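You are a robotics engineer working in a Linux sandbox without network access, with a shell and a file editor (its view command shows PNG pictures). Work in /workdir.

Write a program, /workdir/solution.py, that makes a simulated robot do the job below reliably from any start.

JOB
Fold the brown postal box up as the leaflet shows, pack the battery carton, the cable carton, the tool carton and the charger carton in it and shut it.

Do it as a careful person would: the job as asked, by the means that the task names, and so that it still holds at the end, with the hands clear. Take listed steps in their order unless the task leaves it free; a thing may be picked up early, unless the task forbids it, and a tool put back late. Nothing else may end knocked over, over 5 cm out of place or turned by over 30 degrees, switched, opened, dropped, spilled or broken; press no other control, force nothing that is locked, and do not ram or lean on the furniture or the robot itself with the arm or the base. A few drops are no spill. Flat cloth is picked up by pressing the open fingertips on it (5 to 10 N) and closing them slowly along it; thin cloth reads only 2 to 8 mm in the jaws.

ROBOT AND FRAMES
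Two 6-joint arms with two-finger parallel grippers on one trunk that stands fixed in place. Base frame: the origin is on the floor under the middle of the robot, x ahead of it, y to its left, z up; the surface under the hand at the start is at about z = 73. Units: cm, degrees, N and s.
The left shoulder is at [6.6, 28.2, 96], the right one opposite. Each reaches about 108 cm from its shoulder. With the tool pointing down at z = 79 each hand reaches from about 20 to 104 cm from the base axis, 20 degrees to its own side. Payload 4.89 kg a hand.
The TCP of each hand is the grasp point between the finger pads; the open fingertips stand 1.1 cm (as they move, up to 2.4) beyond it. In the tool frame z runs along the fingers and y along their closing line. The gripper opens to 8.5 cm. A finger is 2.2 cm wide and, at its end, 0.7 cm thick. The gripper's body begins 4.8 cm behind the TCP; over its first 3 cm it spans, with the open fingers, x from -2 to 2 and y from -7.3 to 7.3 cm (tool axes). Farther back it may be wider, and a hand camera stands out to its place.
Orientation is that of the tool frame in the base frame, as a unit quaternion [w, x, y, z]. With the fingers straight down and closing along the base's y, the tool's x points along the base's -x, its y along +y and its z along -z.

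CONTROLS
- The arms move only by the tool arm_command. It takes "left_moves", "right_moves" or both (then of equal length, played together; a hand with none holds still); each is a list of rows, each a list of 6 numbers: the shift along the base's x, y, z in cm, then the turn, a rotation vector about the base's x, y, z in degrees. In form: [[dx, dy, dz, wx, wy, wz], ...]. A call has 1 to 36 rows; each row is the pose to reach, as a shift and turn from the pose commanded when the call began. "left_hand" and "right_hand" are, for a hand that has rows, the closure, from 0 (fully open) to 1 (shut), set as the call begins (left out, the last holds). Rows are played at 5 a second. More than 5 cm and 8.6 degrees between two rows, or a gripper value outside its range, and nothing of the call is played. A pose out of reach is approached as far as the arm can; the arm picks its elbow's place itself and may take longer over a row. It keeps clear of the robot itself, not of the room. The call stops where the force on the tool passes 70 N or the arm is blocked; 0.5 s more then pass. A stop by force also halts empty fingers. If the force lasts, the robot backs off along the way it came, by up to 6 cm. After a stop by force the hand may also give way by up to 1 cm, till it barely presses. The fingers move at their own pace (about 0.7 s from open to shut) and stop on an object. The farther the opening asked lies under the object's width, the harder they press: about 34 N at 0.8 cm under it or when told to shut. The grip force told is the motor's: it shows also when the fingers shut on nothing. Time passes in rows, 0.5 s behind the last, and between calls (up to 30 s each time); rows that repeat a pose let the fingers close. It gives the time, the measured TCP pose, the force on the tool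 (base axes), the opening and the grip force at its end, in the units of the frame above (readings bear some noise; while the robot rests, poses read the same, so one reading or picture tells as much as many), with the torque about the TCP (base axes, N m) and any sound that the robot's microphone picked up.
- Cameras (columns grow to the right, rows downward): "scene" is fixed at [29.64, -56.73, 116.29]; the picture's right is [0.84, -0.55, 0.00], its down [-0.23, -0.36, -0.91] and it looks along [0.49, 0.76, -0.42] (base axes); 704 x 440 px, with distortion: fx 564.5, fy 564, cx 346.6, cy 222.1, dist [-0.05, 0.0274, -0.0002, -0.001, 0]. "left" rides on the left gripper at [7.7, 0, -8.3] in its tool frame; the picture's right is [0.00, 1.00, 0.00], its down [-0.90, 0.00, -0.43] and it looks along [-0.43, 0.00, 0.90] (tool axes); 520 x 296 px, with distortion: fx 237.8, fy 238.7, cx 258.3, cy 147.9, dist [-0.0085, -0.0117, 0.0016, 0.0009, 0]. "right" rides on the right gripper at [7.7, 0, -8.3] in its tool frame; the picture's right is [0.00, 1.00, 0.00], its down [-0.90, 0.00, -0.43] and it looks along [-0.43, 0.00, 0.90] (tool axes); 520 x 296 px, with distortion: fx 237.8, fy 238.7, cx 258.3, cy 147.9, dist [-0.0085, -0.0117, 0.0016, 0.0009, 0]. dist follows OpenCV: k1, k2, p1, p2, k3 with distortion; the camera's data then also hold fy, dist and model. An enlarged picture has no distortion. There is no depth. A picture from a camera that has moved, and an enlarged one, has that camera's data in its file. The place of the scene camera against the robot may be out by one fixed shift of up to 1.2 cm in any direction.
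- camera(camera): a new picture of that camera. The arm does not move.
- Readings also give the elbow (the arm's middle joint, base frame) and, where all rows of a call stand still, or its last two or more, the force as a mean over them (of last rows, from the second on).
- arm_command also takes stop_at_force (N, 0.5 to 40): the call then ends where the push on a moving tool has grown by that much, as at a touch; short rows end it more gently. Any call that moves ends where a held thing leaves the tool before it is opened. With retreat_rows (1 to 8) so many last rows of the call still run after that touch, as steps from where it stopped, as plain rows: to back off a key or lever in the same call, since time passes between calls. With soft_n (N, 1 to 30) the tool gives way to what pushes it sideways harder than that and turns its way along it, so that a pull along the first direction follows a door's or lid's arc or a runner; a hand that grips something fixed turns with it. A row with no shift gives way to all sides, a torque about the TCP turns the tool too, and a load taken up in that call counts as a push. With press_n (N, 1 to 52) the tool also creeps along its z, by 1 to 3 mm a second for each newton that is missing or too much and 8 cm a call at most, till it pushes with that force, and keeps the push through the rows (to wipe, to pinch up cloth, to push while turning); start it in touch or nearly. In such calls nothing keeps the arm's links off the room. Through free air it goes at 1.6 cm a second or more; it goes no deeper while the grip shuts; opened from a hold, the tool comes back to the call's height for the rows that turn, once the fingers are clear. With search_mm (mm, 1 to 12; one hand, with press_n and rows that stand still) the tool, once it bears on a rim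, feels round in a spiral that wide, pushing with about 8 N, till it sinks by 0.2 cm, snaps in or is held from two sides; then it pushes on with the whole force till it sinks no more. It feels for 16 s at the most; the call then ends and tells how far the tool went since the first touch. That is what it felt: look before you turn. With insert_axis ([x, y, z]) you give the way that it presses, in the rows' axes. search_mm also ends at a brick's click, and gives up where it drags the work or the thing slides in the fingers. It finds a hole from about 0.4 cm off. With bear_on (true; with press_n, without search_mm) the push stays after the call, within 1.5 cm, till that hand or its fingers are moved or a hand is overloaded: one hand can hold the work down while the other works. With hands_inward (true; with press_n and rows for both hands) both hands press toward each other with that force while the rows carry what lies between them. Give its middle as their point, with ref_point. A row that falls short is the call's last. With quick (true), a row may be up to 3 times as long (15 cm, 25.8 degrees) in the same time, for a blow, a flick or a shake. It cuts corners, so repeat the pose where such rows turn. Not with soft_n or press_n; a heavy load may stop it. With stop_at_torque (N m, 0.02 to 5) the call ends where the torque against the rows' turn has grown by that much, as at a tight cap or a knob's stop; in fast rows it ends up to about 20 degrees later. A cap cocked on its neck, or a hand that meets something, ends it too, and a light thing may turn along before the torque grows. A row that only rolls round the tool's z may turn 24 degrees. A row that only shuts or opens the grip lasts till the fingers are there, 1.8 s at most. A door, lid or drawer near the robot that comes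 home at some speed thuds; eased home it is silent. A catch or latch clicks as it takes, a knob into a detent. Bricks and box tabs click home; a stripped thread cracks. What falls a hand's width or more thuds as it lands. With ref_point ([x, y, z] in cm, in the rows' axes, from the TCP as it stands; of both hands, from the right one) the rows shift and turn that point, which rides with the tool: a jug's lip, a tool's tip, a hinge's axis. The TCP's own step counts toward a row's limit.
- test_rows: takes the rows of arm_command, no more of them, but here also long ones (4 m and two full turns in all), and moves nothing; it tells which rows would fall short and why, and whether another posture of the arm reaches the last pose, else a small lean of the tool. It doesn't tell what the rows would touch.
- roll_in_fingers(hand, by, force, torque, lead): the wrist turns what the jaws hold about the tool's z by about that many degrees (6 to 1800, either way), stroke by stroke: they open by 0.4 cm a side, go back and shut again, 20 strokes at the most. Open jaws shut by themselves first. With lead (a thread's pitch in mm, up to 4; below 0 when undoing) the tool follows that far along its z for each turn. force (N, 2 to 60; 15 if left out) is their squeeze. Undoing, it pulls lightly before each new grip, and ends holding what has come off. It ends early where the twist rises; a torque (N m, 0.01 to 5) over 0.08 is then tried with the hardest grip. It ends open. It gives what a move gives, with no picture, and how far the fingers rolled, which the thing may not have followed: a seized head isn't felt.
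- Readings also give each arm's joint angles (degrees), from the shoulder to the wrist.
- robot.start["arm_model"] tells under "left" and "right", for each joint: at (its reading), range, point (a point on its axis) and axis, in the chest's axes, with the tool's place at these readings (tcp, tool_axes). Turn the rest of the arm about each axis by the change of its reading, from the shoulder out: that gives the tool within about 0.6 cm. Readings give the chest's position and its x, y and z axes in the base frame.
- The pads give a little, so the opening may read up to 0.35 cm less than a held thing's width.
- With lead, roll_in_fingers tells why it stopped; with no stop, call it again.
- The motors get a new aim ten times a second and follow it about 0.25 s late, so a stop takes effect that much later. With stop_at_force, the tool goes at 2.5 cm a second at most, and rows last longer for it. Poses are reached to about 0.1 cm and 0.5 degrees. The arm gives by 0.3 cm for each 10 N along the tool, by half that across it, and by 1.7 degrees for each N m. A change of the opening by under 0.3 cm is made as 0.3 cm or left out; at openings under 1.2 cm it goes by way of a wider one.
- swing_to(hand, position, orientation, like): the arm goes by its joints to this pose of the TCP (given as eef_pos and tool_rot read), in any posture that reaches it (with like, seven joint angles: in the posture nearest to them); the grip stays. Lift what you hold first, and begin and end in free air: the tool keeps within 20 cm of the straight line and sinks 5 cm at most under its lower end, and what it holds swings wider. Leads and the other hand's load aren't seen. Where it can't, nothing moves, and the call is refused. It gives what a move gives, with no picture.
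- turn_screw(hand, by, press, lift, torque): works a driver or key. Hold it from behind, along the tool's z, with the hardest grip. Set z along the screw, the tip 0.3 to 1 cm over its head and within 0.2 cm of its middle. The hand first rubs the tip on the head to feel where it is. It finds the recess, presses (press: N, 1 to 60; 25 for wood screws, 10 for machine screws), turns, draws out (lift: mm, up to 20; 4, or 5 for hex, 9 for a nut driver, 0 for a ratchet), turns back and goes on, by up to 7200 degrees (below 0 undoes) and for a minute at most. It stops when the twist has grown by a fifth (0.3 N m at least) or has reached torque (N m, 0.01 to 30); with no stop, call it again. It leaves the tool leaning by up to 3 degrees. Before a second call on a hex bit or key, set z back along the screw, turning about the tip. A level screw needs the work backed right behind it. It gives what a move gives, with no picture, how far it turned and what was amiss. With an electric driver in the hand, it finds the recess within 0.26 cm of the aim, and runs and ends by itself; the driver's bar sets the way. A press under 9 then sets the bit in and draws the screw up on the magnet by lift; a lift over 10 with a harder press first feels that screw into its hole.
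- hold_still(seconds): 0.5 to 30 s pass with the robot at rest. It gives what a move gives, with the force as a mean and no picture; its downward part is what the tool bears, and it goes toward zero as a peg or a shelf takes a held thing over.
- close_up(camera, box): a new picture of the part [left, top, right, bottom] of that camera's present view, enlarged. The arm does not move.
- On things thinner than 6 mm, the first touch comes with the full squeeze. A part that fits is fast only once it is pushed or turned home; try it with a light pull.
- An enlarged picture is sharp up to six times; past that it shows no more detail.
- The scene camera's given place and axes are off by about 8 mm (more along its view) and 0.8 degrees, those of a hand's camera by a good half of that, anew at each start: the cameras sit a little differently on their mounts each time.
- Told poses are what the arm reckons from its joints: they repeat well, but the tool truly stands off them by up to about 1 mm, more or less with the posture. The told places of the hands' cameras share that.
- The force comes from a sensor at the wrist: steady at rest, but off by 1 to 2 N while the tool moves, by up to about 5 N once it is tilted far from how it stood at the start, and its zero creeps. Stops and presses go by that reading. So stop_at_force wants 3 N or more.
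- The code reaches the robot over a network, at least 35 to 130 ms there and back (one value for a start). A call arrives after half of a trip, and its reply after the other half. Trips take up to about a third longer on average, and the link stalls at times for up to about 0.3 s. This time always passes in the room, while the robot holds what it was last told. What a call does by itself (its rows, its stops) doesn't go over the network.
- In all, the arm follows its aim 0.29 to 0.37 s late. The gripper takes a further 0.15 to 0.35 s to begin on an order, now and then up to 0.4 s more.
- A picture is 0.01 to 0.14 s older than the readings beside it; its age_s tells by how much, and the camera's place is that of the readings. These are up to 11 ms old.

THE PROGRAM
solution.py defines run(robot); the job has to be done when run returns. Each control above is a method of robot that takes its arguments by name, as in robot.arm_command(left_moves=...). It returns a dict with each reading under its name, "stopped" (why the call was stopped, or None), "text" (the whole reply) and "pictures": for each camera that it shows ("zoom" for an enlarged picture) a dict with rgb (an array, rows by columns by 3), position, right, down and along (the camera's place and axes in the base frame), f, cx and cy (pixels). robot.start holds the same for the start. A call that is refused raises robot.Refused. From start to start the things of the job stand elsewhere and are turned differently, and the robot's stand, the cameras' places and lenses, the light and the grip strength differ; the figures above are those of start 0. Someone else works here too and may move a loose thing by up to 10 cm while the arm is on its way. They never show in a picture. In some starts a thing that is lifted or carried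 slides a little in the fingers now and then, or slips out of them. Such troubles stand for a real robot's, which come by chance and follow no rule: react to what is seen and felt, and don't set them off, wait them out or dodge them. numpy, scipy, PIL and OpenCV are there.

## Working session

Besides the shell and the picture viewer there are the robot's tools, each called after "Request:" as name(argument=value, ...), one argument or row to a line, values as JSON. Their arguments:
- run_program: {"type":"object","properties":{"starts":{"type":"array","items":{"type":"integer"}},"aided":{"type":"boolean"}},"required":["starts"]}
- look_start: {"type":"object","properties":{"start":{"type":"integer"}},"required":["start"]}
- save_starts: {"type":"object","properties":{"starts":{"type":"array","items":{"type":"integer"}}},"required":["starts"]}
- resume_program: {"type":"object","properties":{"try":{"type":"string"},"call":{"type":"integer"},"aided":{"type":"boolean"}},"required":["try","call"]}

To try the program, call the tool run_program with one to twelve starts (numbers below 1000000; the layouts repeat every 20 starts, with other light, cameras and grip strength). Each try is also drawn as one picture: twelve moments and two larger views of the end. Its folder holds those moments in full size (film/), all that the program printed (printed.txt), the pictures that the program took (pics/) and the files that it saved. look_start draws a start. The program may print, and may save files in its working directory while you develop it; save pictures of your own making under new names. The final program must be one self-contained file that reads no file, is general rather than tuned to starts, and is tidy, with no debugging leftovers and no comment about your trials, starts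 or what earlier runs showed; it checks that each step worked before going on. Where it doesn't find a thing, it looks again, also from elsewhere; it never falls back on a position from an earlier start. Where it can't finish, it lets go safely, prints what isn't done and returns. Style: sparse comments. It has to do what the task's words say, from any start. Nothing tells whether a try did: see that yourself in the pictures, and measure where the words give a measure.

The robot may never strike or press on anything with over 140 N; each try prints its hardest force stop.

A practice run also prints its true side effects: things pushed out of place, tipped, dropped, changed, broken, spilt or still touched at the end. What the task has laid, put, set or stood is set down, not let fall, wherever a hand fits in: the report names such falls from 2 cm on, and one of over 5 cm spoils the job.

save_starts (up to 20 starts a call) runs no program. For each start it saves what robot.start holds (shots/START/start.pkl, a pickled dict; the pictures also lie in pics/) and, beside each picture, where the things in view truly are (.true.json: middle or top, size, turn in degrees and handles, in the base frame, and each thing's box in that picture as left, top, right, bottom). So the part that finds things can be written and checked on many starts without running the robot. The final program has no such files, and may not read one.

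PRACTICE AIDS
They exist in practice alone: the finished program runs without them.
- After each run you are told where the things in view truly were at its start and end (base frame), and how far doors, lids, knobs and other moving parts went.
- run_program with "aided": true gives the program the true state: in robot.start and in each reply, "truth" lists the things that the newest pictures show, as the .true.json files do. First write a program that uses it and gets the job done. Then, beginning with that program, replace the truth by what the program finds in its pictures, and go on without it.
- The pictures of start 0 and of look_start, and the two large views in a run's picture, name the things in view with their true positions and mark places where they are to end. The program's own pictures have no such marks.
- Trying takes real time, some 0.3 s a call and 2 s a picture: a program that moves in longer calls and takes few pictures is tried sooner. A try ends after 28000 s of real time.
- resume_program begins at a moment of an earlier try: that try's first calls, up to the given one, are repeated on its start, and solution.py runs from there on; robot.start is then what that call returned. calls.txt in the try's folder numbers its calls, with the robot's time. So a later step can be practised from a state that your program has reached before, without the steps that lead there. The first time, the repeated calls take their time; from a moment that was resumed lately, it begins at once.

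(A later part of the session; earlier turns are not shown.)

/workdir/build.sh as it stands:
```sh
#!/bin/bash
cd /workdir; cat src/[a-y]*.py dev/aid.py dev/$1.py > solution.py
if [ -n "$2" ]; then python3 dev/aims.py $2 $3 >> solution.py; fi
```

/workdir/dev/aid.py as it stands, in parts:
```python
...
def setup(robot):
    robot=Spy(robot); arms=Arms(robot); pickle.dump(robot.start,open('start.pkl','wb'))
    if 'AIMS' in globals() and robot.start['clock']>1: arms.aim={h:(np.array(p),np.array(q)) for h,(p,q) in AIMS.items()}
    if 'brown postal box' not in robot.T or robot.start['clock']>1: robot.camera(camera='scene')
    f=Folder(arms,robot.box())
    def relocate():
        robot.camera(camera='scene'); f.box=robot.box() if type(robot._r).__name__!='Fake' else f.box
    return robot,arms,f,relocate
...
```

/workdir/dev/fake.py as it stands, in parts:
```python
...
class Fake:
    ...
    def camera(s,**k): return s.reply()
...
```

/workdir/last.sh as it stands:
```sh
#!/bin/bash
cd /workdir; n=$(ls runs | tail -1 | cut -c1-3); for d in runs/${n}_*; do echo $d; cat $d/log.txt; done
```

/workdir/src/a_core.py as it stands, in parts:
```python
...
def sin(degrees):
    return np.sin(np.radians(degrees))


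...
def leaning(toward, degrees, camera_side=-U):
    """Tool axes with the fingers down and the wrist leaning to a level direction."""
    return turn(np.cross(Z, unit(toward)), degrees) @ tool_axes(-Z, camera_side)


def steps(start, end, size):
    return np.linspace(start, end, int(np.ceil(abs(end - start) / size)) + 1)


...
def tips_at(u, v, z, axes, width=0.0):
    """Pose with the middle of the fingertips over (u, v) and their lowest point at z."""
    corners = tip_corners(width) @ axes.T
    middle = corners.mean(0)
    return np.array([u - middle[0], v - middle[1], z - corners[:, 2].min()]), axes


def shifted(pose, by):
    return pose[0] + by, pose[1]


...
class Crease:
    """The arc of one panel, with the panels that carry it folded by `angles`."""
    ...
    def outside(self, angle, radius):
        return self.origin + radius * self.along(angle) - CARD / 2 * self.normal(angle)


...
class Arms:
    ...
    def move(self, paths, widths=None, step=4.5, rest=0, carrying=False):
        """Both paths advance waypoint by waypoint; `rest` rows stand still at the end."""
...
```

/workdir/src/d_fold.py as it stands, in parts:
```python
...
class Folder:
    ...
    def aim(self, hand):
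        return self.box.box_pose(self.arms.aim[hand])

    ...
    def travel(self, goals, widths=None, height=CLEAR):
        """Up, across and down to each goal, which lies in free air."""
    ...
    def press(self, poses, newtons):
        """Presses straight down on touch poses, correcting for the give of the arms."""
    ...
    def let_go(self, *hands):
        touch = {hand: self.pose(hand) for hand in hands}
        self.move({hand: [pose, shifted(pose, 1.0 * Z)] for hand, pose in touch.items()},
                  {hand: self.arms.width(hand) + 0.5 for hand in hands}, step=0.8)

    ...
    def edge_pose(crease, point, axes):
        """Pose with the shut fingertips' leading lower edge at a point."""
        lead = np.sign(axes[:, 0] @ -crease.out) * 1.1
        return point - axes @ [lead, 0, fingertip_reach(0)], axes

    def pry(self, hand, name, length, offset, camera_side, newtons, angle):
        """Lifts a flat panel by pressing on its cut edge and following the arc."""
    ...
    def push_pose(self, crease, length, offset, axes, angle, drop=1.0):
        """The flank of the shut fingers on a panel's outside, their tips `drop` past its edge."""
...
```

```bash
cd /workdir
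cat > dev/t9.py <<'E'
def main(robot):
    robot,arms,f,relocate=setup(robot); h=f.rear
    f.let_go(f.front); p=tips_at(0,-7.0,5.2,leaning(-V,35,-V),5)
    f.travel({f.front:shifted(p,.7*Z)},{f.front:5}); f.press({f.front:p},35); relocate(); f.log('hold')
    L=20.15; c=Crease('back wall')
    ok=f.pry(h,'back wall',L,0*U,V,13,36); f.log(f'rest {ok}')
    lean=leaning(V,20,V)
    arc=[f.push_pose(c,L,0*U,lean,a,2.0) for a in steps(8,92,7)]
    f.move({h:[shifted(arc[0],1.5*V)]+arc},step=2.5); f.log('back up')
    c=Crease('lid',{'back wall':90})
    def P(a): return f.edge_pose(Crease('back wall'),c.outside(a,13.3)+Z*2.2*sin(max(0,a-70)),lean)
    f.move({h:[P(10),P(22)]},step=1.5,rest=25); f.log(f'lid 22')
    for a in (35,45,55): f.move({h:[P(a)]},step=1.5); f.log(f'lid {a}')
    f.let_go(f.front); p=f.aim(f.front); f.move({f.front:[shifted(p,-5*p[1][:,2])]}); f.log('out')
    for a in (65,72,78,84,90):
        f.move({h:[P(a)]},step=.8); f.log(f'lid {a}')
    f.move({h:[shifted(f.aim(h),-.3*Z)]},step=.8,rest=25); f.log('press')
    f.move({h:[shifted(f.aim(h),1.5*Z)]},step=.5); f.log('up')
    f.move({h:[shifted(f.aim(h),12*Z)]},step=1.5); robot.camera(camera=h); f.log('free')
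E
./build.sh t9 021_start5 134; python3 dev/fake.py 11
```

```text
calls 25 time 57.1
```

Request:
resume_program(
  try="021_start5",
  call=134,
  aided=true,
)

```text
start 5: the program ran to its end; ended at 403 s after 25 calls; force stops 0; side effects: none; picture: runs/022_start5/film.png
truly, at the start (base frame, cm): brown postal box middle [52.5, -5.9, 73.1], turned 14.0 degrees; battery carton middle [46.2, 33.7, 73.8], turned -73.0 degrees; brown postal box inside top [52.4, -5.8, 73.3], turned 14.0 degrees; cable carton middle [61.8, 33.8, 74.0], turned -98.0 degrees; tool carton middle [44.3, -39.8, 73.9], turned 53.0 degrees; charger carton middle [66.3, -28.3, 74.2], turned -122.0 degrees; brown postal box inner wall middle [56.3, -21.6, 73.1], turned to 0.0 degrees (shut 90.0, open 0.0); brown postal box wall top middle [55.7, -19.0, 73.1], turned to -0.0 degrees (shut 90.0, open 0.0); brown postal box front wall middle [55.0, -16.2, 73.1], turned to -0.0 degrees (shut 90.0, open 0.0); brown postal box right lid wing middle [57.2, 16.9, 73.1], turned to 0.0 degrees (shut 90.0, open 0.0); brown postal box right front ear middle [65.8, -13.7, 73.1], turned to -0.0 degrees (shut 90.0, open 0.0); brown postal box left front ear middle [44.3, -19.0, 73.1], turned to -0.0 degrees (shut 90.0, open 0.0); brown postal box lid flap middle [45.2, 23.6, 73.1], turned to 0.0 degrees (shut 90.0, open 0.0); brown postal box right back ear middle [60.7, 7.0, 73.1], turned to 0.0 degrees (shut 90.0, open 0.0); brown postal box lid middle [47.5, 14.2, 73.1], turned to 0.0 degrees (shut 90.0, open 0.0); postal box leaflet middle [78.4, 1.0, 86.3], turned -90.0 degrees
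truly, at the end (base frame, cm): brown postal box middle [51.2, -7.0, 73.1], turned 6.0 degrees; battery carton middle [46.2, 33.7, 73.8], turned -73.0 degrees; brown postal box inside top [51.2, -6.9, 73.3], turned 6.0 degrees; cable carton middle [61.8, 33.8, 74.0], turned -98.0 degrees; tool carton middle [44.3, -39.8, 73.9], turned 53.0 degrees; charger carton middle [66.3, -28.3, 74.2], turned -122.0 degrees; brown postal box wall top middle [52.0, -14.9, 78.1], turned to 90.2 degrees (shut 90.0, open 0.0); brown postal box lid flap middle [50.6, -1.3, 91.0], turned to 98.5 degrees (shut 90.0, open 0.0); brown postal box front wall middle [52.0, -15.2, 75.6], turned to 89.4 degrees (shut 90.0, open 0.0); brown postal box inner wall middle [52.0, -14.5, 75.6], turned to 89.0 degrees (shut 90.0, open 0.0); brown postal box lid middle [50.3, 2.4, 84.4], turned to 53.5 degrees (shut 90.0, open 0.0); brown postal box left lid wing middle [42.4, -0.3, 84.2], turned to 93.0 degrees (shut 90.0, open 0.0); brown postal box right lid wing middle [58.5, 1.3, 84.2], turned to 93.4 degrees (shut 90.0, open 0.0); brown postal box left side middle [42.6, -7.9, 75.6], turned to 89.3 degrees (shut 90.0, open 0.0); brown postal box right side middle [59.8, -6.2, 75.6], turned to 89.3 degrees (shut 90.0, open 0.0); brown postal box left back ear middle [44.5, 0.2, 75.6], turned to 88.7 degrees (shut 90.0, open 0.0)
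truly, parts that move: brown postal box inner wall turns from 90 (shut) to 0 (open) degrees: 0 at the start, 0 to 91 on the way, 89 at the end; brown postal box wall top turns from 90 (shut) to 0 (open) degrees: -0 at the start, -0 to 90.2 on the way, 90.2 at the end; brown postal box front wall turns from 90 (shut) to 0 (open) degrees: -0 at the start, -0 to 89.4 on the way, 89.4 at the end; brown postal box right lid wing turns from 90 (shut) to 0 (open) degrees: 0 at the start, 0 to 93.6 on the way, 93.4 at the end; brown postal box right front ear turns from 90 (shut) to 0 (open) degrees: -0 at the start, -0 to -0 on the way, -0 at the end; brown postal box left front ear turns from 90 (shut) to 0 (open) degrees: -0 at the start, -0 to -0 on the way, -0 at the end; brown postal box lid flap turns from 90 (shut) to 0 (open) degrees: 0 at the start, 0 to 165.9 on the way, 98.5 at the end; brown postal box right back ear turns from 90 (shut) to 0 (open) degrees: 0 at the start, 0 to 90 on the way, 88.3 at the end
```

```bash
cd /workdir; ./last.sh
```

```text
runs/022_start5
#5 t=354 hold: [51.0 -6.1 6] tilt1 Ls=89 LBe=90 RBe=89 F=89 T=88 I=91 B=-1 Lw=93 Rw=94 Fl=99 L(0 0 0|0.0) R(0 0 36|5.2)
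#7 t=358 edge: [51.0 -6.1 6] T=89 I=90 B=0 Fl=106 L(-2 14 3|0.0) R(1 -2 35|5.2)
#8 t=365 pried 0.36: [51.0 -6.1 6] B=17 Lid=24 Fl=100 L(0 2 0|0.0) R(0 -4 35|5.2)
#9 t=368 rest False: [51.0 -6.1 6] T=90 I=89 B=-1 Lid=5 Fl=99 L(-0 1 1|0.0) R(1 0 36|5.2)
#10 t=372 back up: [51.0 -6.4 6] B=74 Lid=23 L(0 3 1|0.0) R(1 -3 35|5.2)
#11 t=379 lid 22: [51.0 -6.4 6] RBe=90 B=90 Lid=21 L(0 2 1|0.0) R(1 -3 35|5.2)
#12 t=380 lid 35: [51.0 -6.4 6] Lid=33 L(1 2 1|0.0) R(0 -3 35|5.2)
#13 t=381 lid 45: [51.0 -6.4 6] Lid=43 L(1 2 2|0.0) R(0 -3 35|5.2)
#14 t=382 lid 55: [51.0 -6.4 6] Lid=53 L(-0 2 1|0.0) R(0 -3 35|5.2)
#16 t=386 out: [51.0 -6.5 6]  L(1 2 2|0.0) R(1 -0 0|5.8)
#17 t=387 lid 65: [51.1 -6.8 6] Lid=63 L(1 2 2|0.0) R(1 0 -0|5.8)
#18 t=388 lid 72: [51.2 -6.9 6] Lid=70 L(0 2 1|0.0) R(1 -0 -0|5.8)
#19 t=390 lid 78: [51.2 -7.0 6] Lid=76 L(-0 2 2|0.0) R(1 0 0|5.8)
#20 t=392 lid 84: [51.2 -7.0 6] Lid=83 L(1 2 2|0.0) R(1 -0 0|5.8)
#21 t=393 lid 90: [51.2 -7.0 6] Lid=89 L(0 2 1|0.0) R(1 0 -0|5.8)
#22 t=399 press: [51.2 -7.0 6] Lid=91 L(0 2 1|0.0) R(1 -0 -0|5.8)
#23 t=400 up: [51.2 -7.0 6] Lid=84 Fl=98 L(1 1 -0|0.0) R(1 0 -0|5.8)
#25 t=403 free: [51.2 -7.0 6] Rs=89 LBe=89 RBe=88 B=50 Lid=54 Rw=93 L(0 1 0|0.0) R(1 -0 -0|5.8)
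```

```bash
cd /workdir && ls && cat build.sh last.sh && cat src/a_core.py
```

```text
build.sh
dev
last.sh
pics
runs
shots
solution.py
src
start0
tmp
#!/bin/bash
cd /workdir; cat src/[a-y]*.py dev/aid.py dev/$1.py > solution.py
if [ -n "$2" ]; then python3 dev/aims.py $2 $3 >> solution.py; fi
#!/bin/bash
cd /workdir; n=$(ls runs | tail -1 | cut -c1-3); for d in runs/${n}_*; do echo $d; cat $d/log.txt; done
"""Folds the postal box, packs the four cartons and shuts the lid.

Box frame: u across the box, away from the robot; v from the front wall to the lid;
z up from the table; the origin is the middle of the bottom. Units: cm, degrees, N.
"""
import re

import cv2
import numpy as np
from scipy.optimize import least_squares
from scipy.spatial.transform import Rotation

U, V, Z = np.eye(3)
HANDS = ("left", "right")
TABLE_Z = 73.0
CARD = 0.3
OPEN = 8.52


class Failed(Exception):
    """A step did not work and could not be put right."""


def unit(a):
    a = np.asarray(a, float)
    return a / np.linalg.norm(a)


def sin(degrees):
    return np.sin(np.radians(degrees))


def cos(degrees):
    return np.cos(np.radians(degrees))


def turn(axis, degrees):
    return Rotation.from_rotvec(np.radians(degrees) * np.asarray(axis, float)).as_matrix()


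def rotvec(matrix):
    return np.degrees(Rotation.from_matrix(matrix).as_rotvec())


def tool_axes(fingers, camera_side):
    z = unit(fingers)
    x = unit(camera_side - z * np.dot(camera_side, z))
    return np.column_stack([x, np.cross(z, x), z])


def leaning(toward, degrees, camera_side=-U):
    """Tool axes with the fingers down and the wrist leaning to a level direction."""
    return turn(np.cross(Z, unit(toward)), degrees) @ tool_axes(-Z, camera_side)


def steps(start, end, size):
    return np.linspace(start, end, int(np.ceil(abs(end - start) / size)) + 1)


def fingertip_reach(width):
    """How far the fingertips stand beyond the TCP at this opening."""
    return np.sqrt(5.75 ** 2 - (width / 2 - 0.57) ** 2) - 3.32


def tip_corners(width=0.0):
    return np.array([[x, y * (width / 2 + 0.7), fingertip_reach(width)]
                     for x in (-1.1, 1.1) for y in (-1, 1)])


def tips_at(u, v, z, axes, width=0.0):
    """Pose with the middle of the fingertips over (u, v) and their lowest point at z."""
    corners = tip_corners(width) @ axes.T
    middle = corners.mean(0)
    return np.array([u - middle[0], v - middle[1], z - corners[:, 2].min()]), axes


def shifted(pose, by):
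    return pose[0] + by, pose[1]


def at_height(pose, z):
    return np.array([pose[0][0], pose[0][1], z]), pose[1]


class Panel:
    """A panel of the flat blank; `out` points from its crease to its free edge."""

    def __init__(self, parent, crease, out, outline):
        self.parent = parent
        self.crease = np.array([*crease, CARD / 2])
        self.out = np.asarray(out, float)
        self.outline = np.array([[u, v, CARD / 2] for u, v in outline])


def both_halves(half):
    return half + [(-u, v) for u, v in reversed(half)]


def blank_panels():
    panels = {
        "bottom": Panel(None, (0, 0), V, both_halves([(8.65, -8.16), (8.65, 8.16)])),
        "front wall": Panel("bottom", (0, -8.16), -V, both_halves([(8.7, -8.16), (8.7, -13.07)])),
        "wall top": Panel("front wall", (0, -13.07), -V, both_halves([(8.35, -13.07), (8.35, -13.76)])),
        "inner wall": Panel("wall top", (0, -13.76), -V, both_halves(
            [(8.35, -13.76), (8.0, -18.33), (6.5, -18.33), (6.2, -18.58), (3.3, -18.58), (3.0, -18.33)])),
        "back wall": Panel("bottom", (0, 8.16), V, both_halves([(8.7, 8.16), (8.7, 13.06)])),
        "lid": Panel("back wall", (0, 13.06), V, both_halves([(8.19, 13.06), (8.19, 28.35)])),
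        "flap": Panel("lid", (0, 28.35), V, both_halves([(7.7, 28.35), (6.6, 32.4)])),
    }
    for name, s in (("near", -1), ("far", 1)):
        def add(part, parent, crease, out, outline):
            panels[f"{name} {part}"] = Panel(parent, (s * crease[0], crease[1]), out,
                                             [(s * u, v) for u, v in outline])
        add("side", "bottom", (8.65, 0), s * U, [(8.65, -7.82), (13.55, -7.82), (13.55, 7.82), (8.65, 7.82)])
        add("front ear", f"{name} side", (8.65, -7.82), -V,
            [(8.95, -7.82), (13.3, -7.82), (13.3, -12.0), (12.2, -13.7), (8.95, -13.7)])
        add("back ear", f"{name} side", (8.65, 7.82), V,
            [(8.95, 7.82), (13.3, 7.82), (13.3, 11.5), (12.3, 13.35), (8.95, 13.35)])
        add("wing", "lid", (8.19, 0), s * U,
            [(8.19, 13.65), (9.2, 13.9), (10.7, 15.2), (11.7, 16.8), (12.25, 18.1), (12.25, 26.05), (8.19, 27.65)])
    return panels


PANELS = blank_panels()


def panel_frames(angles):
    """For each panel (R, t), taking its flat points to where they are with these folds."""
    frames = {}
    for name, panel in PANELS.items():
        rot, shift = frames.get(panel.parent, (np.eye(3), np.zeros(3)))
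        fold = turn(np.cross(panel.out, Z), angles.get(name, 0.0))
        frames[name] = rot @ fold, shift + rot @ (panel.crease - fold @ panel.crease)
    return frames


class Crease:
    """The arc of one panel, with the panels that carry it folded by `angles`."""

    def __init__(self, name, angles=None):
        panel = PANELS[name]
        rot, shift = panel_frames(angles or {})[panel.parent]
        self.origin, self.out, self.up = rot @ panel.crease + shift, rot @ panel.out, rot @ Z

    def along(self, angle):
        return cos(angle) * self.out + sin(angle) * self.up

    def normal(self, angle):
        return self.along(angle + 90)

    def outside(self, angle, radius):
        return self.origin + radius * self.along(angle) - CARD / 2 * self.normal(angle)


class BoxFrame:
    """Where the box lies. `side` is 1 with the lid to the robot's left, -1 to its right."""

    def __init__(self, x, y, yaw, side, z=TABLE_Z):
        self.origin, self.yaw, self.side = np.array([x, y, z], float), yaw, side
        self.axes = turn(Z, yaw) @ np.diag([1, side, 1])

    def to_world(self, points):
        return np.asarray(points) @ self.axes.T + self.origin

    def to_box(self, points):
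        return (np.asarray(points) - self.origin) @ self.axes

    def world_pose(self, pose):
        return self.to_world(pose[0]), self.axes @ pose[1] @ np.diag([1, self.side, 1])

    def box_pose(self, pose):
        return self.to_box(pose[0]), self.axes.T @ pose[1] @ np.diag([1, self.side, 1])


class Arms:
    """Plays lists of absolute poses (position, axes) and keeps the newest readings."""

    def __init__(self, robot):
        self.robot = robot
        self.reading = robot.start
        self.aim = {hand: self.pose(hand) for hand in HANDS}
        self.zero = {hand: np.zeros(3) for hand in HANDS}
        self.heard = ""

    def pose(self, hand):
        w, x, y, z = self.reading[f"{hand}_tool_rot"]
        return np.array(self.reading[f"{hand}_eef_pos"]), Rotation.from_quat([x, y, z, w]).as_matrix()

    def force(self, hand):
        return self.reading.get(f"{hand}_mean force", self.reading[f"{hand}_ft_force"]) - self.zero[hand]

    def tare(self, hand):
        self.zero[hand] = self.zero[hand] + self.force(hand)

    def width(self, hand):
        return self.reading[f"{hand}_grip_width"]

    def _rows(self, paths, step, rest):
        rows = {hand: [] for hand in paths}
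        last = {hand: self.aim[hand] for hand in paths}
        for i in range(max(map(len, paths.values()))):
            goals = {hand: path[min(i, len(path) - 1)] for hand, path in paths.items()}
            legs = {hand: (goal[0] - last[hand][0], rotvec(goal[1] @ last[hand][1].T))
                    for hand, goal in goals.items()}
            count = int(max(max(np.linalg.norm(shift) / step, np.linalg.norm(spin) / 8.3)
                            for shift, spin in legs.values())) + 1
            for hand, (shift, spin) in legs.items():
                rows[hand] += [(last[hand][0] + shift * k / count, turn(spin, k / count) @ last[hand][1])
                               for k in range(1, count + 1)]
            last = goals
        return {hand: poses + poses[-1:] * rest for hand, poses in rows.items()}

    def move(self, paths, widths=None, step=4.5, rest=0, carrying=False):
        """Both paths advance waypoint by waypoint; `rest` rows stand still at the end."""
        rows = self._rows(paths, step, rest)
        grips = {f"{hand}_hand": float(np.clip(1 - width / OPEN, 0, 1)) for hand, width in (widths or {}).items()}
        stops = 0
        while all(rows.values()):
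            moves = {f"{hand}_moves": [np.r_[p - self.aim[hand][0], rotvec(axes @ self.aim[hand][1].T)].tolist()
                                       for p, axes in poses[:36]] for hand, poses in rows.items()}
            self.reading = self.robot.arm_command(**moves, **grips)
            self.heard += self.reading.get("heard") or ""
            why = self.reading["stopped"]
            if not why:
                self.aim.update({hand: poses[:36][-1] for hand, poses in rows.items()})
                rows = {hand: poses[36:] for hand, poses in rows.items()}
                continue
            before, self.aim = self.aim, {hand: self.pose(hand) for hand in HANDS}
            stops += 1
            # Card that springs away from a finger ends a call like a lost load does.
            if "left the tool" not in why or carrying or stops > 4:
                raise Failed(f"a move was {why}")
            row = re.search(r"row (\d+)", why)
            done = int(row.group(1)) - 1 if row else 0
            rows = self._rows({hand: rows[hand][done:] or rows[hand][-1:] if hand in rows else [before[hand]]
                               for hand in HANDS}, max(step, 1.5), 0)
```

```bash
cd /workdir && cat src/d_fold.py && cat dev/aid.py
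```

```text
CLEAR = 9.0
GIVE = 0.04
SIDE, WING, FLAP, FRONT = 4.87, 4.06, 4.05, 10.17
UPRIGHT = {"near side": 90, "far side": 90}
DOWN = tool_axes(-Z, -U)


class Folder:
    """The folding moves. `front` and `rear` are the hands at those ends of the blank."""

    def __init__(self, arms, box):
        self.arms, self.box = arms, box
        self.rear, self.front = HANDS if box.side > 0 else HANDS[::-1]

    def other(self, hand):
        return self.front if hand == self.rear else self.rear

    def end(self, hand):
        return V if hand == self.rear else -V

    def aim(self, hand):
        return self.box.box_pose(self.arms.aim[hand])

    def pose(self, hand):
        return self.box.box_pose(self.arms.pose(hand))

    def force(self, hand):
        return self.arms.force(hand) @ self.box.axes

    def move(self, paths, widths=None, **how):
        self.arms.move({hand: [self.box.world_pose(pose) for pose in path] for hand, path in paths.items()},
                       widths, **how)

    def travel(self, goals, widths=None, height=CLEAR):
        """Up, across and down to each goal, which lies in free air."""
        paths = {}
        for hand, goal in goals.items():
            here = self.aim(hand)
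            paths[hand] = [at_height(here, max(height, here[0][2])), at_height(goal, max(height, goal[0][2])), goal]
        self.move(paths, widths, rest=2)
        for hand in goals:
            self.arms.tare(hand)

    def press(self, poses, newtons):
        """Presses straight down on touch poses, correcting for the give of the arms."""
        lead = -newtons * GIVE * (Z + 0.3 * U)
        self.move({hand: [pose, shifted(pose, lead)] for hand, pose in poses.items()}, step=0.8, rest=1)
        for _ in range(4):
            missing = {hand: newtons * Z - self.force(hand) for hand in poses}
            if max(map(np.linalg.norm, missing.values())) < 2 + 0.07 * newtons:
                break
            self.move({hand: [shifted(self.aim(hand), -GIVE * (short + 0.3 * short[2] * U))]
                       for hand, short in missing.items()}, rest=1)

    def hold(self, hand, u, v, width, lean, newtons):
        pose = tips_at(u, v, CARD, leaning(self.end(hand), lean, self.end(hand)), width)
        self.travel({hand: shifted(pose, 0.8 * Z)}, {hand: width})
        self.press({hand: pose}, newtons)

    def let_go(self, *hands):
        touch = {hand: self.pose(hand) for hand in hands}
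        self.move({hand: [pose, shifted(pose, 1.0 * Z)] for hand, pose in touch.items()},
                  {hand: self.arms.width(hand) + 0.5 for hand in hands}, step=0.8)

    def slide_to(self, goal):
        """Takes the blank by its raised near side and slides it to the goal frame."""
        hand, start = self.front, self.box
        grip = tips_at(-8.7, -2.5, 2.2, tool_axes(-Z, -V))
        self.travel({hand: grip}, {hand: 3.5})
        self.let_go(self.rear)
        self.move({hand: [grip]}, {hand: 0}, rest=1)
        way = [BoxFrame(*(start.origin + t * (goal.origin - start.origin))[:2], start.yaw + t * (goal.yaw - start.yaw),
                        start.side) for t in np.linspace(0.125, 1, 8)]
        self.arms.move({hand: [frame.world_pose(grip) for frame in way],
                        self.rear: [frame.world_pose(self.aim(self.rear)) for frame in way]}, step=1.0)
        self.box = goal
        self.move({hand: [grip]}, {hand: 3.5}, rest=1)
        self.log("slid")

    @staticmethod
    def edge_pose(crease, point, axes):
        """Pose with the shut fingertips' leading lower edge at a point."""
        lead = np.sign(axes[:, 0] @ -crease.out) * 1.1
        return point - axes @ [lead, 0, fingertip_reach(0)], axes

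    def pry(self, hand, name, length, offset, camera_side, newtons, angle):
        """Lifts a flat panel by pressing on its cut edge and following the arc."""
        crease, axes, holder = Crease(name), tool_axes(-Z, camera_side), self.other(hand)
        holding = self.aim(holder)
        braced = shifted(holding, 0.5 * newtons * GIVE * crease.out)

        def at(a, inward):
            return self.edge_pose(crease, crease.outside(a, length - inward) + offset - 0.08 * Z, axes)

        self.travel({hand: shifted(at(0, -0.6), 0.8 * Z)}, {hand: 0})
        overlap = 0.7 * newtons * GIVE
        self.move({hand: [at(0, -0.5), at(0, -0.5), at(0, 0), at(0, overlap)], holder: [holding] * 3 + [braced]},
                  step=0.7, rest=1)
        for _ in range(3):
            self.log("edge")
            missing = newtons - self.force(hand) @ crease.out
            if abs(missing) < 0.15 * newtons:
                break
            overlap += 0.9 * GIVE * missing
            self.move({hand: [at(0, overlap)]}, rest=1)
        self.move({hand: [at(a, overlap * min(1, 1.6 - a / 50)) for a in steps(0, angle, 25 / length)]})
        self.log(f"pried {overlap:.2f}")
        lifted = self.force(hand) @ crease.out > 2
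        self.move({hand: [at(0.7 * angle, 0.2 * overlap), at(0.45 * angle, -0.1), at(0.3 * angle, -0.8)],
                   holder: [holding]}, step=0.8)
        return lifted

    def push_pose(self, crease, length, offset, axes, angle, drop=1.0):
        """The flank of the shut fingers on a panel's outside, their tips `drop` past its edge."""
        normal = crease.normal(angle)
        if axes[:, 2] @ normal < 0:
            point = crease.outside(angle, length) + drop * axes[:, 2]
        else:
            point = crease.outside(angle, length - drop) - 0.7 * abs(axes[:, 1] @ normal) * normal
        return self.edge_pose(crease, point + offset, axes)

    def overbend(self, hand, name, length, offset, camera_side, start, angle, dwell=2):
        crease = Crease(name)
        axes = leaning(crease.out, 15, camera_side)
        arc = [self.push_pose(crease, length, offset, axes, a) for a in steps(start, angle, 9)]
        back = [self.push_pose(crease, length, offset, axes, a) for a in steps(angle, 60, 16)]
        self.move({hand: [shifted(arc[0], 0.8 * crease.out)] + arc}, step=2.5, rest=dwell)
        self.log(f"bent {angle} dwell {dwell} off {self.pose(hand)[0] - arc[-1][0]}")
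        self.move({hand: back})

    def fold_ear(self, hand, name, angle, dwell=2):
        crease = Crease(name, UPRIGHT)

        def at(a):
            normal, facing = crease.normal(a), crease.normal(np.clip(a, 0, 135))
            axes = leaning(-normal, 12, -crease.up[0] * facing)
            corners = tip_corners() @ axes.T
            middle = corners.mean(0)
            return crease.outside(a, 4.0) + 0.85 * Z - middle - ((corners - middle) @ normal).max() * normal, axes

        self.travel({hand: at(-30)}, {hand: 0})
        self.move({hand: [at(a) for a in steps(-22, angle, 8)]}, rest=dwell)
        self.log("ear bent")
        self.move({hand: [at(a) for a in steps(angle, 78, 8)]})

    def roll_front(self):
        hand, crease = self.front, Crease("front wall")
        self.pry(hand, "front wall", FRONT + 0.15, 0 * U, -V, 10, 34)
        self.log("rest")

        def inner_tip(v, z, w):
            return tips_at(0, v - w / 2, z, DOWN, w)

        lean = leaning(-V, 12, -V)
        arc = [self.push_pose(crease, FRONT, 0 * U, lean, a, 0.5 + a / 45) for a in steps(7, 90, 7)]
        self.move({hand: [shifted(arc[0], -V)] + arc}, step=2.5, rest=15)
        self.log("front up")
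        self.move({hand: arc[-1:3:-2]})
        start = crease.outside(35, 8.8)
        self.move({hand: [inner_tip(start[1] - 3.5, start[2], 0)]})
        self.log("rest")
        path = [inner_tip(p[1] - 1.6, p[2], 0) for p in (crease.outside(a, 8.8) for a in steps(45, 90, 9))]
        self.move({hand: path})
        self.log("up again")
        for a in steps(10, 90, 20):
            self.move({hand: [inner_tip(-8.16 + 4.0 * sin(a) - 0.15 * cos(a) - 0.7, 5.06 + 4.0 * cos(a) + 0.3 * sin(a), 0)]}, step=0.8)
            self.log(f"top {a}")
        for w in (1.5, 3.0, 4.6):
            self.move({hand: [inner_tip(-4.6, 5.36, w)]}, {hand: w}, step=0.4)
            self.log(f"open {w}")
        for a, w in ((15, 4.6), (35, 4.0), (50, 3.3), (65, 2.5), (78, 1.7), (90, 1.0), (90, 0.3)):
            self.move({hand: [inner_tip(-7.46 + 3.3 * cos(a) + 0.15 * sin(a) - max(0, 1 - w) / 2, 5.06 - 3.3 * sin(a) + 0.15 * cos(a), w)]},
                      {hand: w}, step=0.6)
            self.log(f"inner {a}")
        self.move({hand: [inner_tip(-6.3, 1.8, 3.0)]}, {hand: 3.0}, rest=2)
        self.log("released")



import builtins, pickle, time
LOG=open("log.txt","w",buffering=1)
def dbg(*a): builtins.print(*a,file=LOG)
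np.set_printoptions(precision=2,suppress=True,linewidth=200)
SH={'left side':'Ls','right side':'Rs','left front ear':'LFe','right front ear':'RFe','left back ear':'LBe','right back ear':'RBe','front wall':'F','wall top':'T','inner wall':'I','back wall':'B','lid':'Lid','left lid wing':'Lw','right lid wing':'Rw','lid flap':'Fl'}
class Spy:
    def __init__(s,robot):
        s._r=robot; s.start=robot.start; s.Refused=robot.Refused; s.n=0; s.T={}; s.last=robot.start; s.note(robot.start); s.prev={}; s.rec=[]; s.sounds=[]
        global SPY; SPY=s
    def note(s,r):
        t=r.get('truth',[]); t=t.get('things',[]) if isinstance(t,dict) else t
        for x in t: s.T[x['name']]=x; x['n']=s.n
    def __getattr__(s,name):
        def f(**kw):
            r=getattr(s._r,name)(**kw); s.n+=1; s.note(r)
            if 'left_eef_pos' in r: s.last=r
            if name=='arm_command': s.sounds+=[f'#{s.n} '+l[:110] for l in r['text'].split('\n') if not l.startswith(('left','right','chest','clock','stops so'))]
            with open('rec.pkl','ab') as fh: pickle.dump((s.n,name,kw,r),fh) if type(s._r).__name__!='Fake' else 0
            return r
        return f
    def state(s,tag=''):
        b=s.T.get('brown postal box')
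        a={v:round(s.T['brown postal box '+k]['now']) for k,v in SH.items() if 'brown postal box '+k in s.T}
        ch=' '.join(f'{k}={v}' for k,v in a.items() if abs(v-s.prev.get(k,0))>0)
        s.prev.update({k:v for k,v in a.items() if abs(v-s.prev.get(k,0))>0})
        L=s.last
        dbg(f"#{s.n} t={L['clock']:.0f} {tag}:",('[%.1f %.1f %.0f]'%(*b['centre'][:2],b['yaw'])+(' tilt%d'%b['tilt'] if b['tilt'] else '') if b else ''),ch,*[h[0].upper()+'(%.0f %.0f %.0f|%.1f)'%(*L[h+'_ft_force'],L[h+'_grip_width']) for h in HANDS],*s.sounds); s.sounds=[]
    def box(s):
        b=s.T['brown postal box']; c=np.array(b['centre'][:2]); yaw=b['yaw']
        side=1 if abs(yaw)<90 else -1
        names={'left':'near','right':'far'}
        ang={}; piv={}
        for k in SH:
            t=s.T.get('brown postal box '+k)
            if t is None: continue
            n=k.replace('left','near').replace('right','far').replace('lid wing','wing').replace('lid flap','flap')
            ang[n]=t['now']
            if t['n']==b['n'] and not k.startswith(('left','right')) or t['n']==b['n'] and k.endswith('side'): piv[n]=t['pivot']
        fr=panel_frames(ang)
        piv={n:p for n,p in piv.items() if np.linalg.norm((turn(Z,yaw)@(fr[n][0]@PANELS[n].crease+fr[n][1]))[:2]+c-p[:2])<.4}
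        A=np.array([[0,0]]+[(fr[n][0]@PANELS[n].crease+fr[n][1])[:2] for n in piv]); Bm=np.array([c]+[piv[n][:2] for n in piv])
        r=least_squares(lambda p:np.r_[(A@turn(Z,p[2])[:2,:2].T+p[:2]-Bm).ravel(),(p[2]-yaw)*.1],[*c,yaw]).x
        return BoxFrame(r[0],r[1],(r[2]+90)%180-90,side)
Folder.log=lambda self,tag='': SPY.state(tag)

def setup(robot):
    robot=Spy(robot); arms=Arms(robot); pickle.dump(robot.start,open('start.pkl','wb'))
    if 'AIMS' in globals() and robot.start['clock']>1: arms.aim={h:(np.array(p),np.array(q)) for h,(p,q) in AIMS.items()}
    if 'brown postal box' not in robot.T or robot.start['clock']>1: robot.camera(camera='scene')
    f=Folder(arms,robot.box())
    def relocate():
        robot.camera(camera='scene'); f.box=robot.box() if type(robot._r).__name__!='Fake' else f.box
    return robot,arms,f,relocate
def true_goal(robot,f,gap=5.5):
    far=max(f.box.to_world(p.outline)[:,0].max() for p in PANELS.values())
    L=robot.T.get('postal box leaflet',dict(centre=[far+1+9.65,0],yaw=-90)); yaw=L['yaw']+90; y=f.box.to_world([0,7,0])[1]-7*f.box.side
    return BoxFrame(L['centre'][0]-9.65-13.55-gap-(y-L['centre'][1])*sin(yaw),y,yaw,f.box.side)

def run(robot):
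    try: main(robot)
    except Exception:
        import traceback; dbg(traceback.format_exc()[-700:]); SPY.state('crash')
```

```bash
cd /workdir && for t in t5 t6 t7 t8 t9; do echo "#### $t"; cat dev/$t.py; done; ls runs
```

```text
#### t5
def main(robot):
    robot,arms,f,relocate=setup(robot)
    f.hold(f.rear,0,1.5,3.5,30,35); f.let_go(f.front); relocate(); f.log('hold')
    f.roll_front()
    f.travel({f.front:tips_at(0,-14,14,tool_axes(-Z,-U))}); robot.camera(camera=f.front); f.log('end')
#### t6
def main(robot):
    robot,arms,f,relocate=setup(robot); h=f.front
    def st(t): f.log(t+' ff=%.0f'%arms.reading[h+'_finger_force'])
    f.move({h:[tips_at(0,-7.0,.7,DOWN,2.6)]},step=.5); st('low')
    f.move({h:[tips_at(0,-7.4,.7,DOWN,2)]},{h:0},step=.15); st('pinch')
    for i in range(4):
        w=arms.width(h); v=-8.31+w/2-.2
        f.move({h:[tips_at(0,v,.9,leaning(-V,10),w)]},step=.3); st('rock')
        f.move({h:[tips_at(0,v,.7,DOWN,w)]},step=.3); st('back')
        if arms.width(h)<1.1: break
    f.move({h:[tips_at(0,-7.8,1.2,DOWN,3)]},{h:3},rest=3); st('open')
    f.travel({f.front:tips_at(0,-8,11,tool_axes(-Z,-U))}); robot.camera(camera=f.front); robot.camera(camera=f.rear); f.log('end')
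#### t7
def main(robot):
    robot,arms,f,relocate=setup(robot); h=f.front
    p=tips_at(0,-7.3,5.3,DOWN)
    f.travel({h:shifted(p,.7*Z)},{h:0}); f.press({h:p},20); f.log('seat'); f.move({h:[f.aim(h)]},rest=20); f.log('seat'); f.let_go(h); f.log('free')
    f.let_go(f.rear); f.travel({f.rear:tips_at(0,12,9,leaning(V,30,V))})
    f.hold(f.rear,0,25,3.5,35,45); f.log('hold')
    for n in ('near wing','far wing'):
        ok=f.pry(h,n,WING,24*V,-U,19,55); f.log(f'rest {ok}')
        f.overbend(h,n,WING,19*V,-U,21,163,25); f.log('rest')
    f.let_go(f.rear); f.travel({f.rear:tips_at(0,35,6,tool_axes(-Z,V))})
    f.hold(h,0,21,3.5,20,45); relocate(); f.log('hold')
    ok=f.pry(f.rear,'flap',FLAP,0*U,V,20,55); f.log(f'rest {ok}')
    f.overbend(f.rear,'flap',FLAP,0*U,V,21,165,25); f.log('rest')
    f.let_go(h); f.hold(h,0,0,3.5,25,25); relocate(); f.log('hold')
#### t8
def main(robot):
    robot,arms,f,relocate=setup(robot); h=f.rear
    ok=f.pry(f.rear,'flap',FLAP,0*U,V,20,55); f.log(f'rest {ok}')
    f.overbend(f.rear,'flap',FLAP,0*U,V,21,172,35); f.log('rest')
    f.let_go(f.front); f.hold(f.front,0,-1,3.5,30,25); relocate(); f.log('hold')
    L=20.3; c=Crease('back wall')
    ok=f.pry(h,'back wall',L,0*U,V,9,42); f.log(f'rest {ok}')
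    lean=leaning(V,20,V)
    arc=[f.push_pose(c,L,0*U,lean,a,2.0) for a in steps(9,92,7)]
    f.move({h:[shifted(arc[0],1.5*V)]+arc},step=2.5,rest=20); f.log('back up')
    f.move({h:arc[-1:3:-1]}); f.log('rest')
    f.move({h:arc[5:]}); f.log('up')
    c=Crease('lid',{'back wall':90})
    P=lambda a:f.push_pose(c,15.3,0*U,lean,a,2.0)
    def P(a): return f.edge_pose(Crease('back wall'),c.outside(a,13.3),lean)
    for a in (10,22,35): f.move({h:[P(a)]},step=1.5); f.log(f'lid {a}')
    f.let_go(f.front); p=f.aim(f.front); f.move({f.front:[shifted(p,-14*p[1][:,2])]}); f.log('out')
    for a in (45,55,65,72,78,84,90):
        f.move({h:[shifted(P(a),Z*2.2*sin(max(0,a-70)))]},step=.8); f.log(f'lid {a}')
    f.move({h:[shifted(f.aim(h),-.4*Z)]},step=.8,rest=25); f.log('press')
    f.move({h:[shifted(f.aim(h),1.5*Z)]},step=.5); f.log('up')
    f.move({h:[shifted(f.aim(h),12*Z)]},step=1.5); robot.camera(camera=h); f.log('free')
#### t9
def main(robot):
    robot,arms,f,relocate=setup(robot); h=f.rear
    f.let_go(f.front); p=tips_at(0,-7.0,5.2,leaning(-V,35,-V),5)
    f.travel({f.front:shifted(p,.7*Z)},{f.front:5}); f.press({f.front:p},35); relocate(); f.log('hold')
    L=20.15; c=Crease('back wall')
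    ok=f.pry(h,'back wall',L,0*U,V,13,36); f.log(f'rest {ok}')
    lean=leaning(V,20,V)
    arc=[f.push_pose(c,L,0*U,lean,a,2.0) for a in steps(8,92,7)]
    f.move({h:[shifted(arc[0],1.5*V)]+arc},step=2.5); f.log('back up')
    c=Crease('lid',{'back wall':90})
    def P(a): return f.edge_pose(Crease('back wall'),c.outside(a,13.3)+Z*2.2*sin(max(0,a-70)),lean)
    f.move({h:[P(10),P(22)]},step=1.5,rest=25); f.log(f'lid 22')
    for a in (35,45,55): f.move({h:[P(a)]},step=1.5); f.log(f'lid {a}')
    f.let_go(f.front); p=f.aim(f.front); f.move({f.front:[shifted(p,-5*p[1][:,2])]}); f.log('out')
    for a in (65,72,78,84,90):
        f.move({h:[P(a)]},step=.8); f.log(f'lid {a}')
    f.move({h:[shifted(f.aim(h),-.3*Z)]},step=.8,rest=25); f.log('press')
    f.move({h:[shifted(f.aim(h),1.5*Z)]},step=.5); f.log('up')
    f.move({h:[shifted(f.aim(h),12*Z)]},step=1.5); robot.camera(camera=h); f.log('free')
002_start2
003_start2
004_start3
005_start3
006_start3
006_start9
007_start3
007_start9
008_start3
008_start9
009_start9
010_start9
011_start11
012_start10
013_start10
013_start11
013_start5
014_start5
015_start5
016_start5
017_start5
018_start5
019_start5
020_start5
021_start5
022_start5
```

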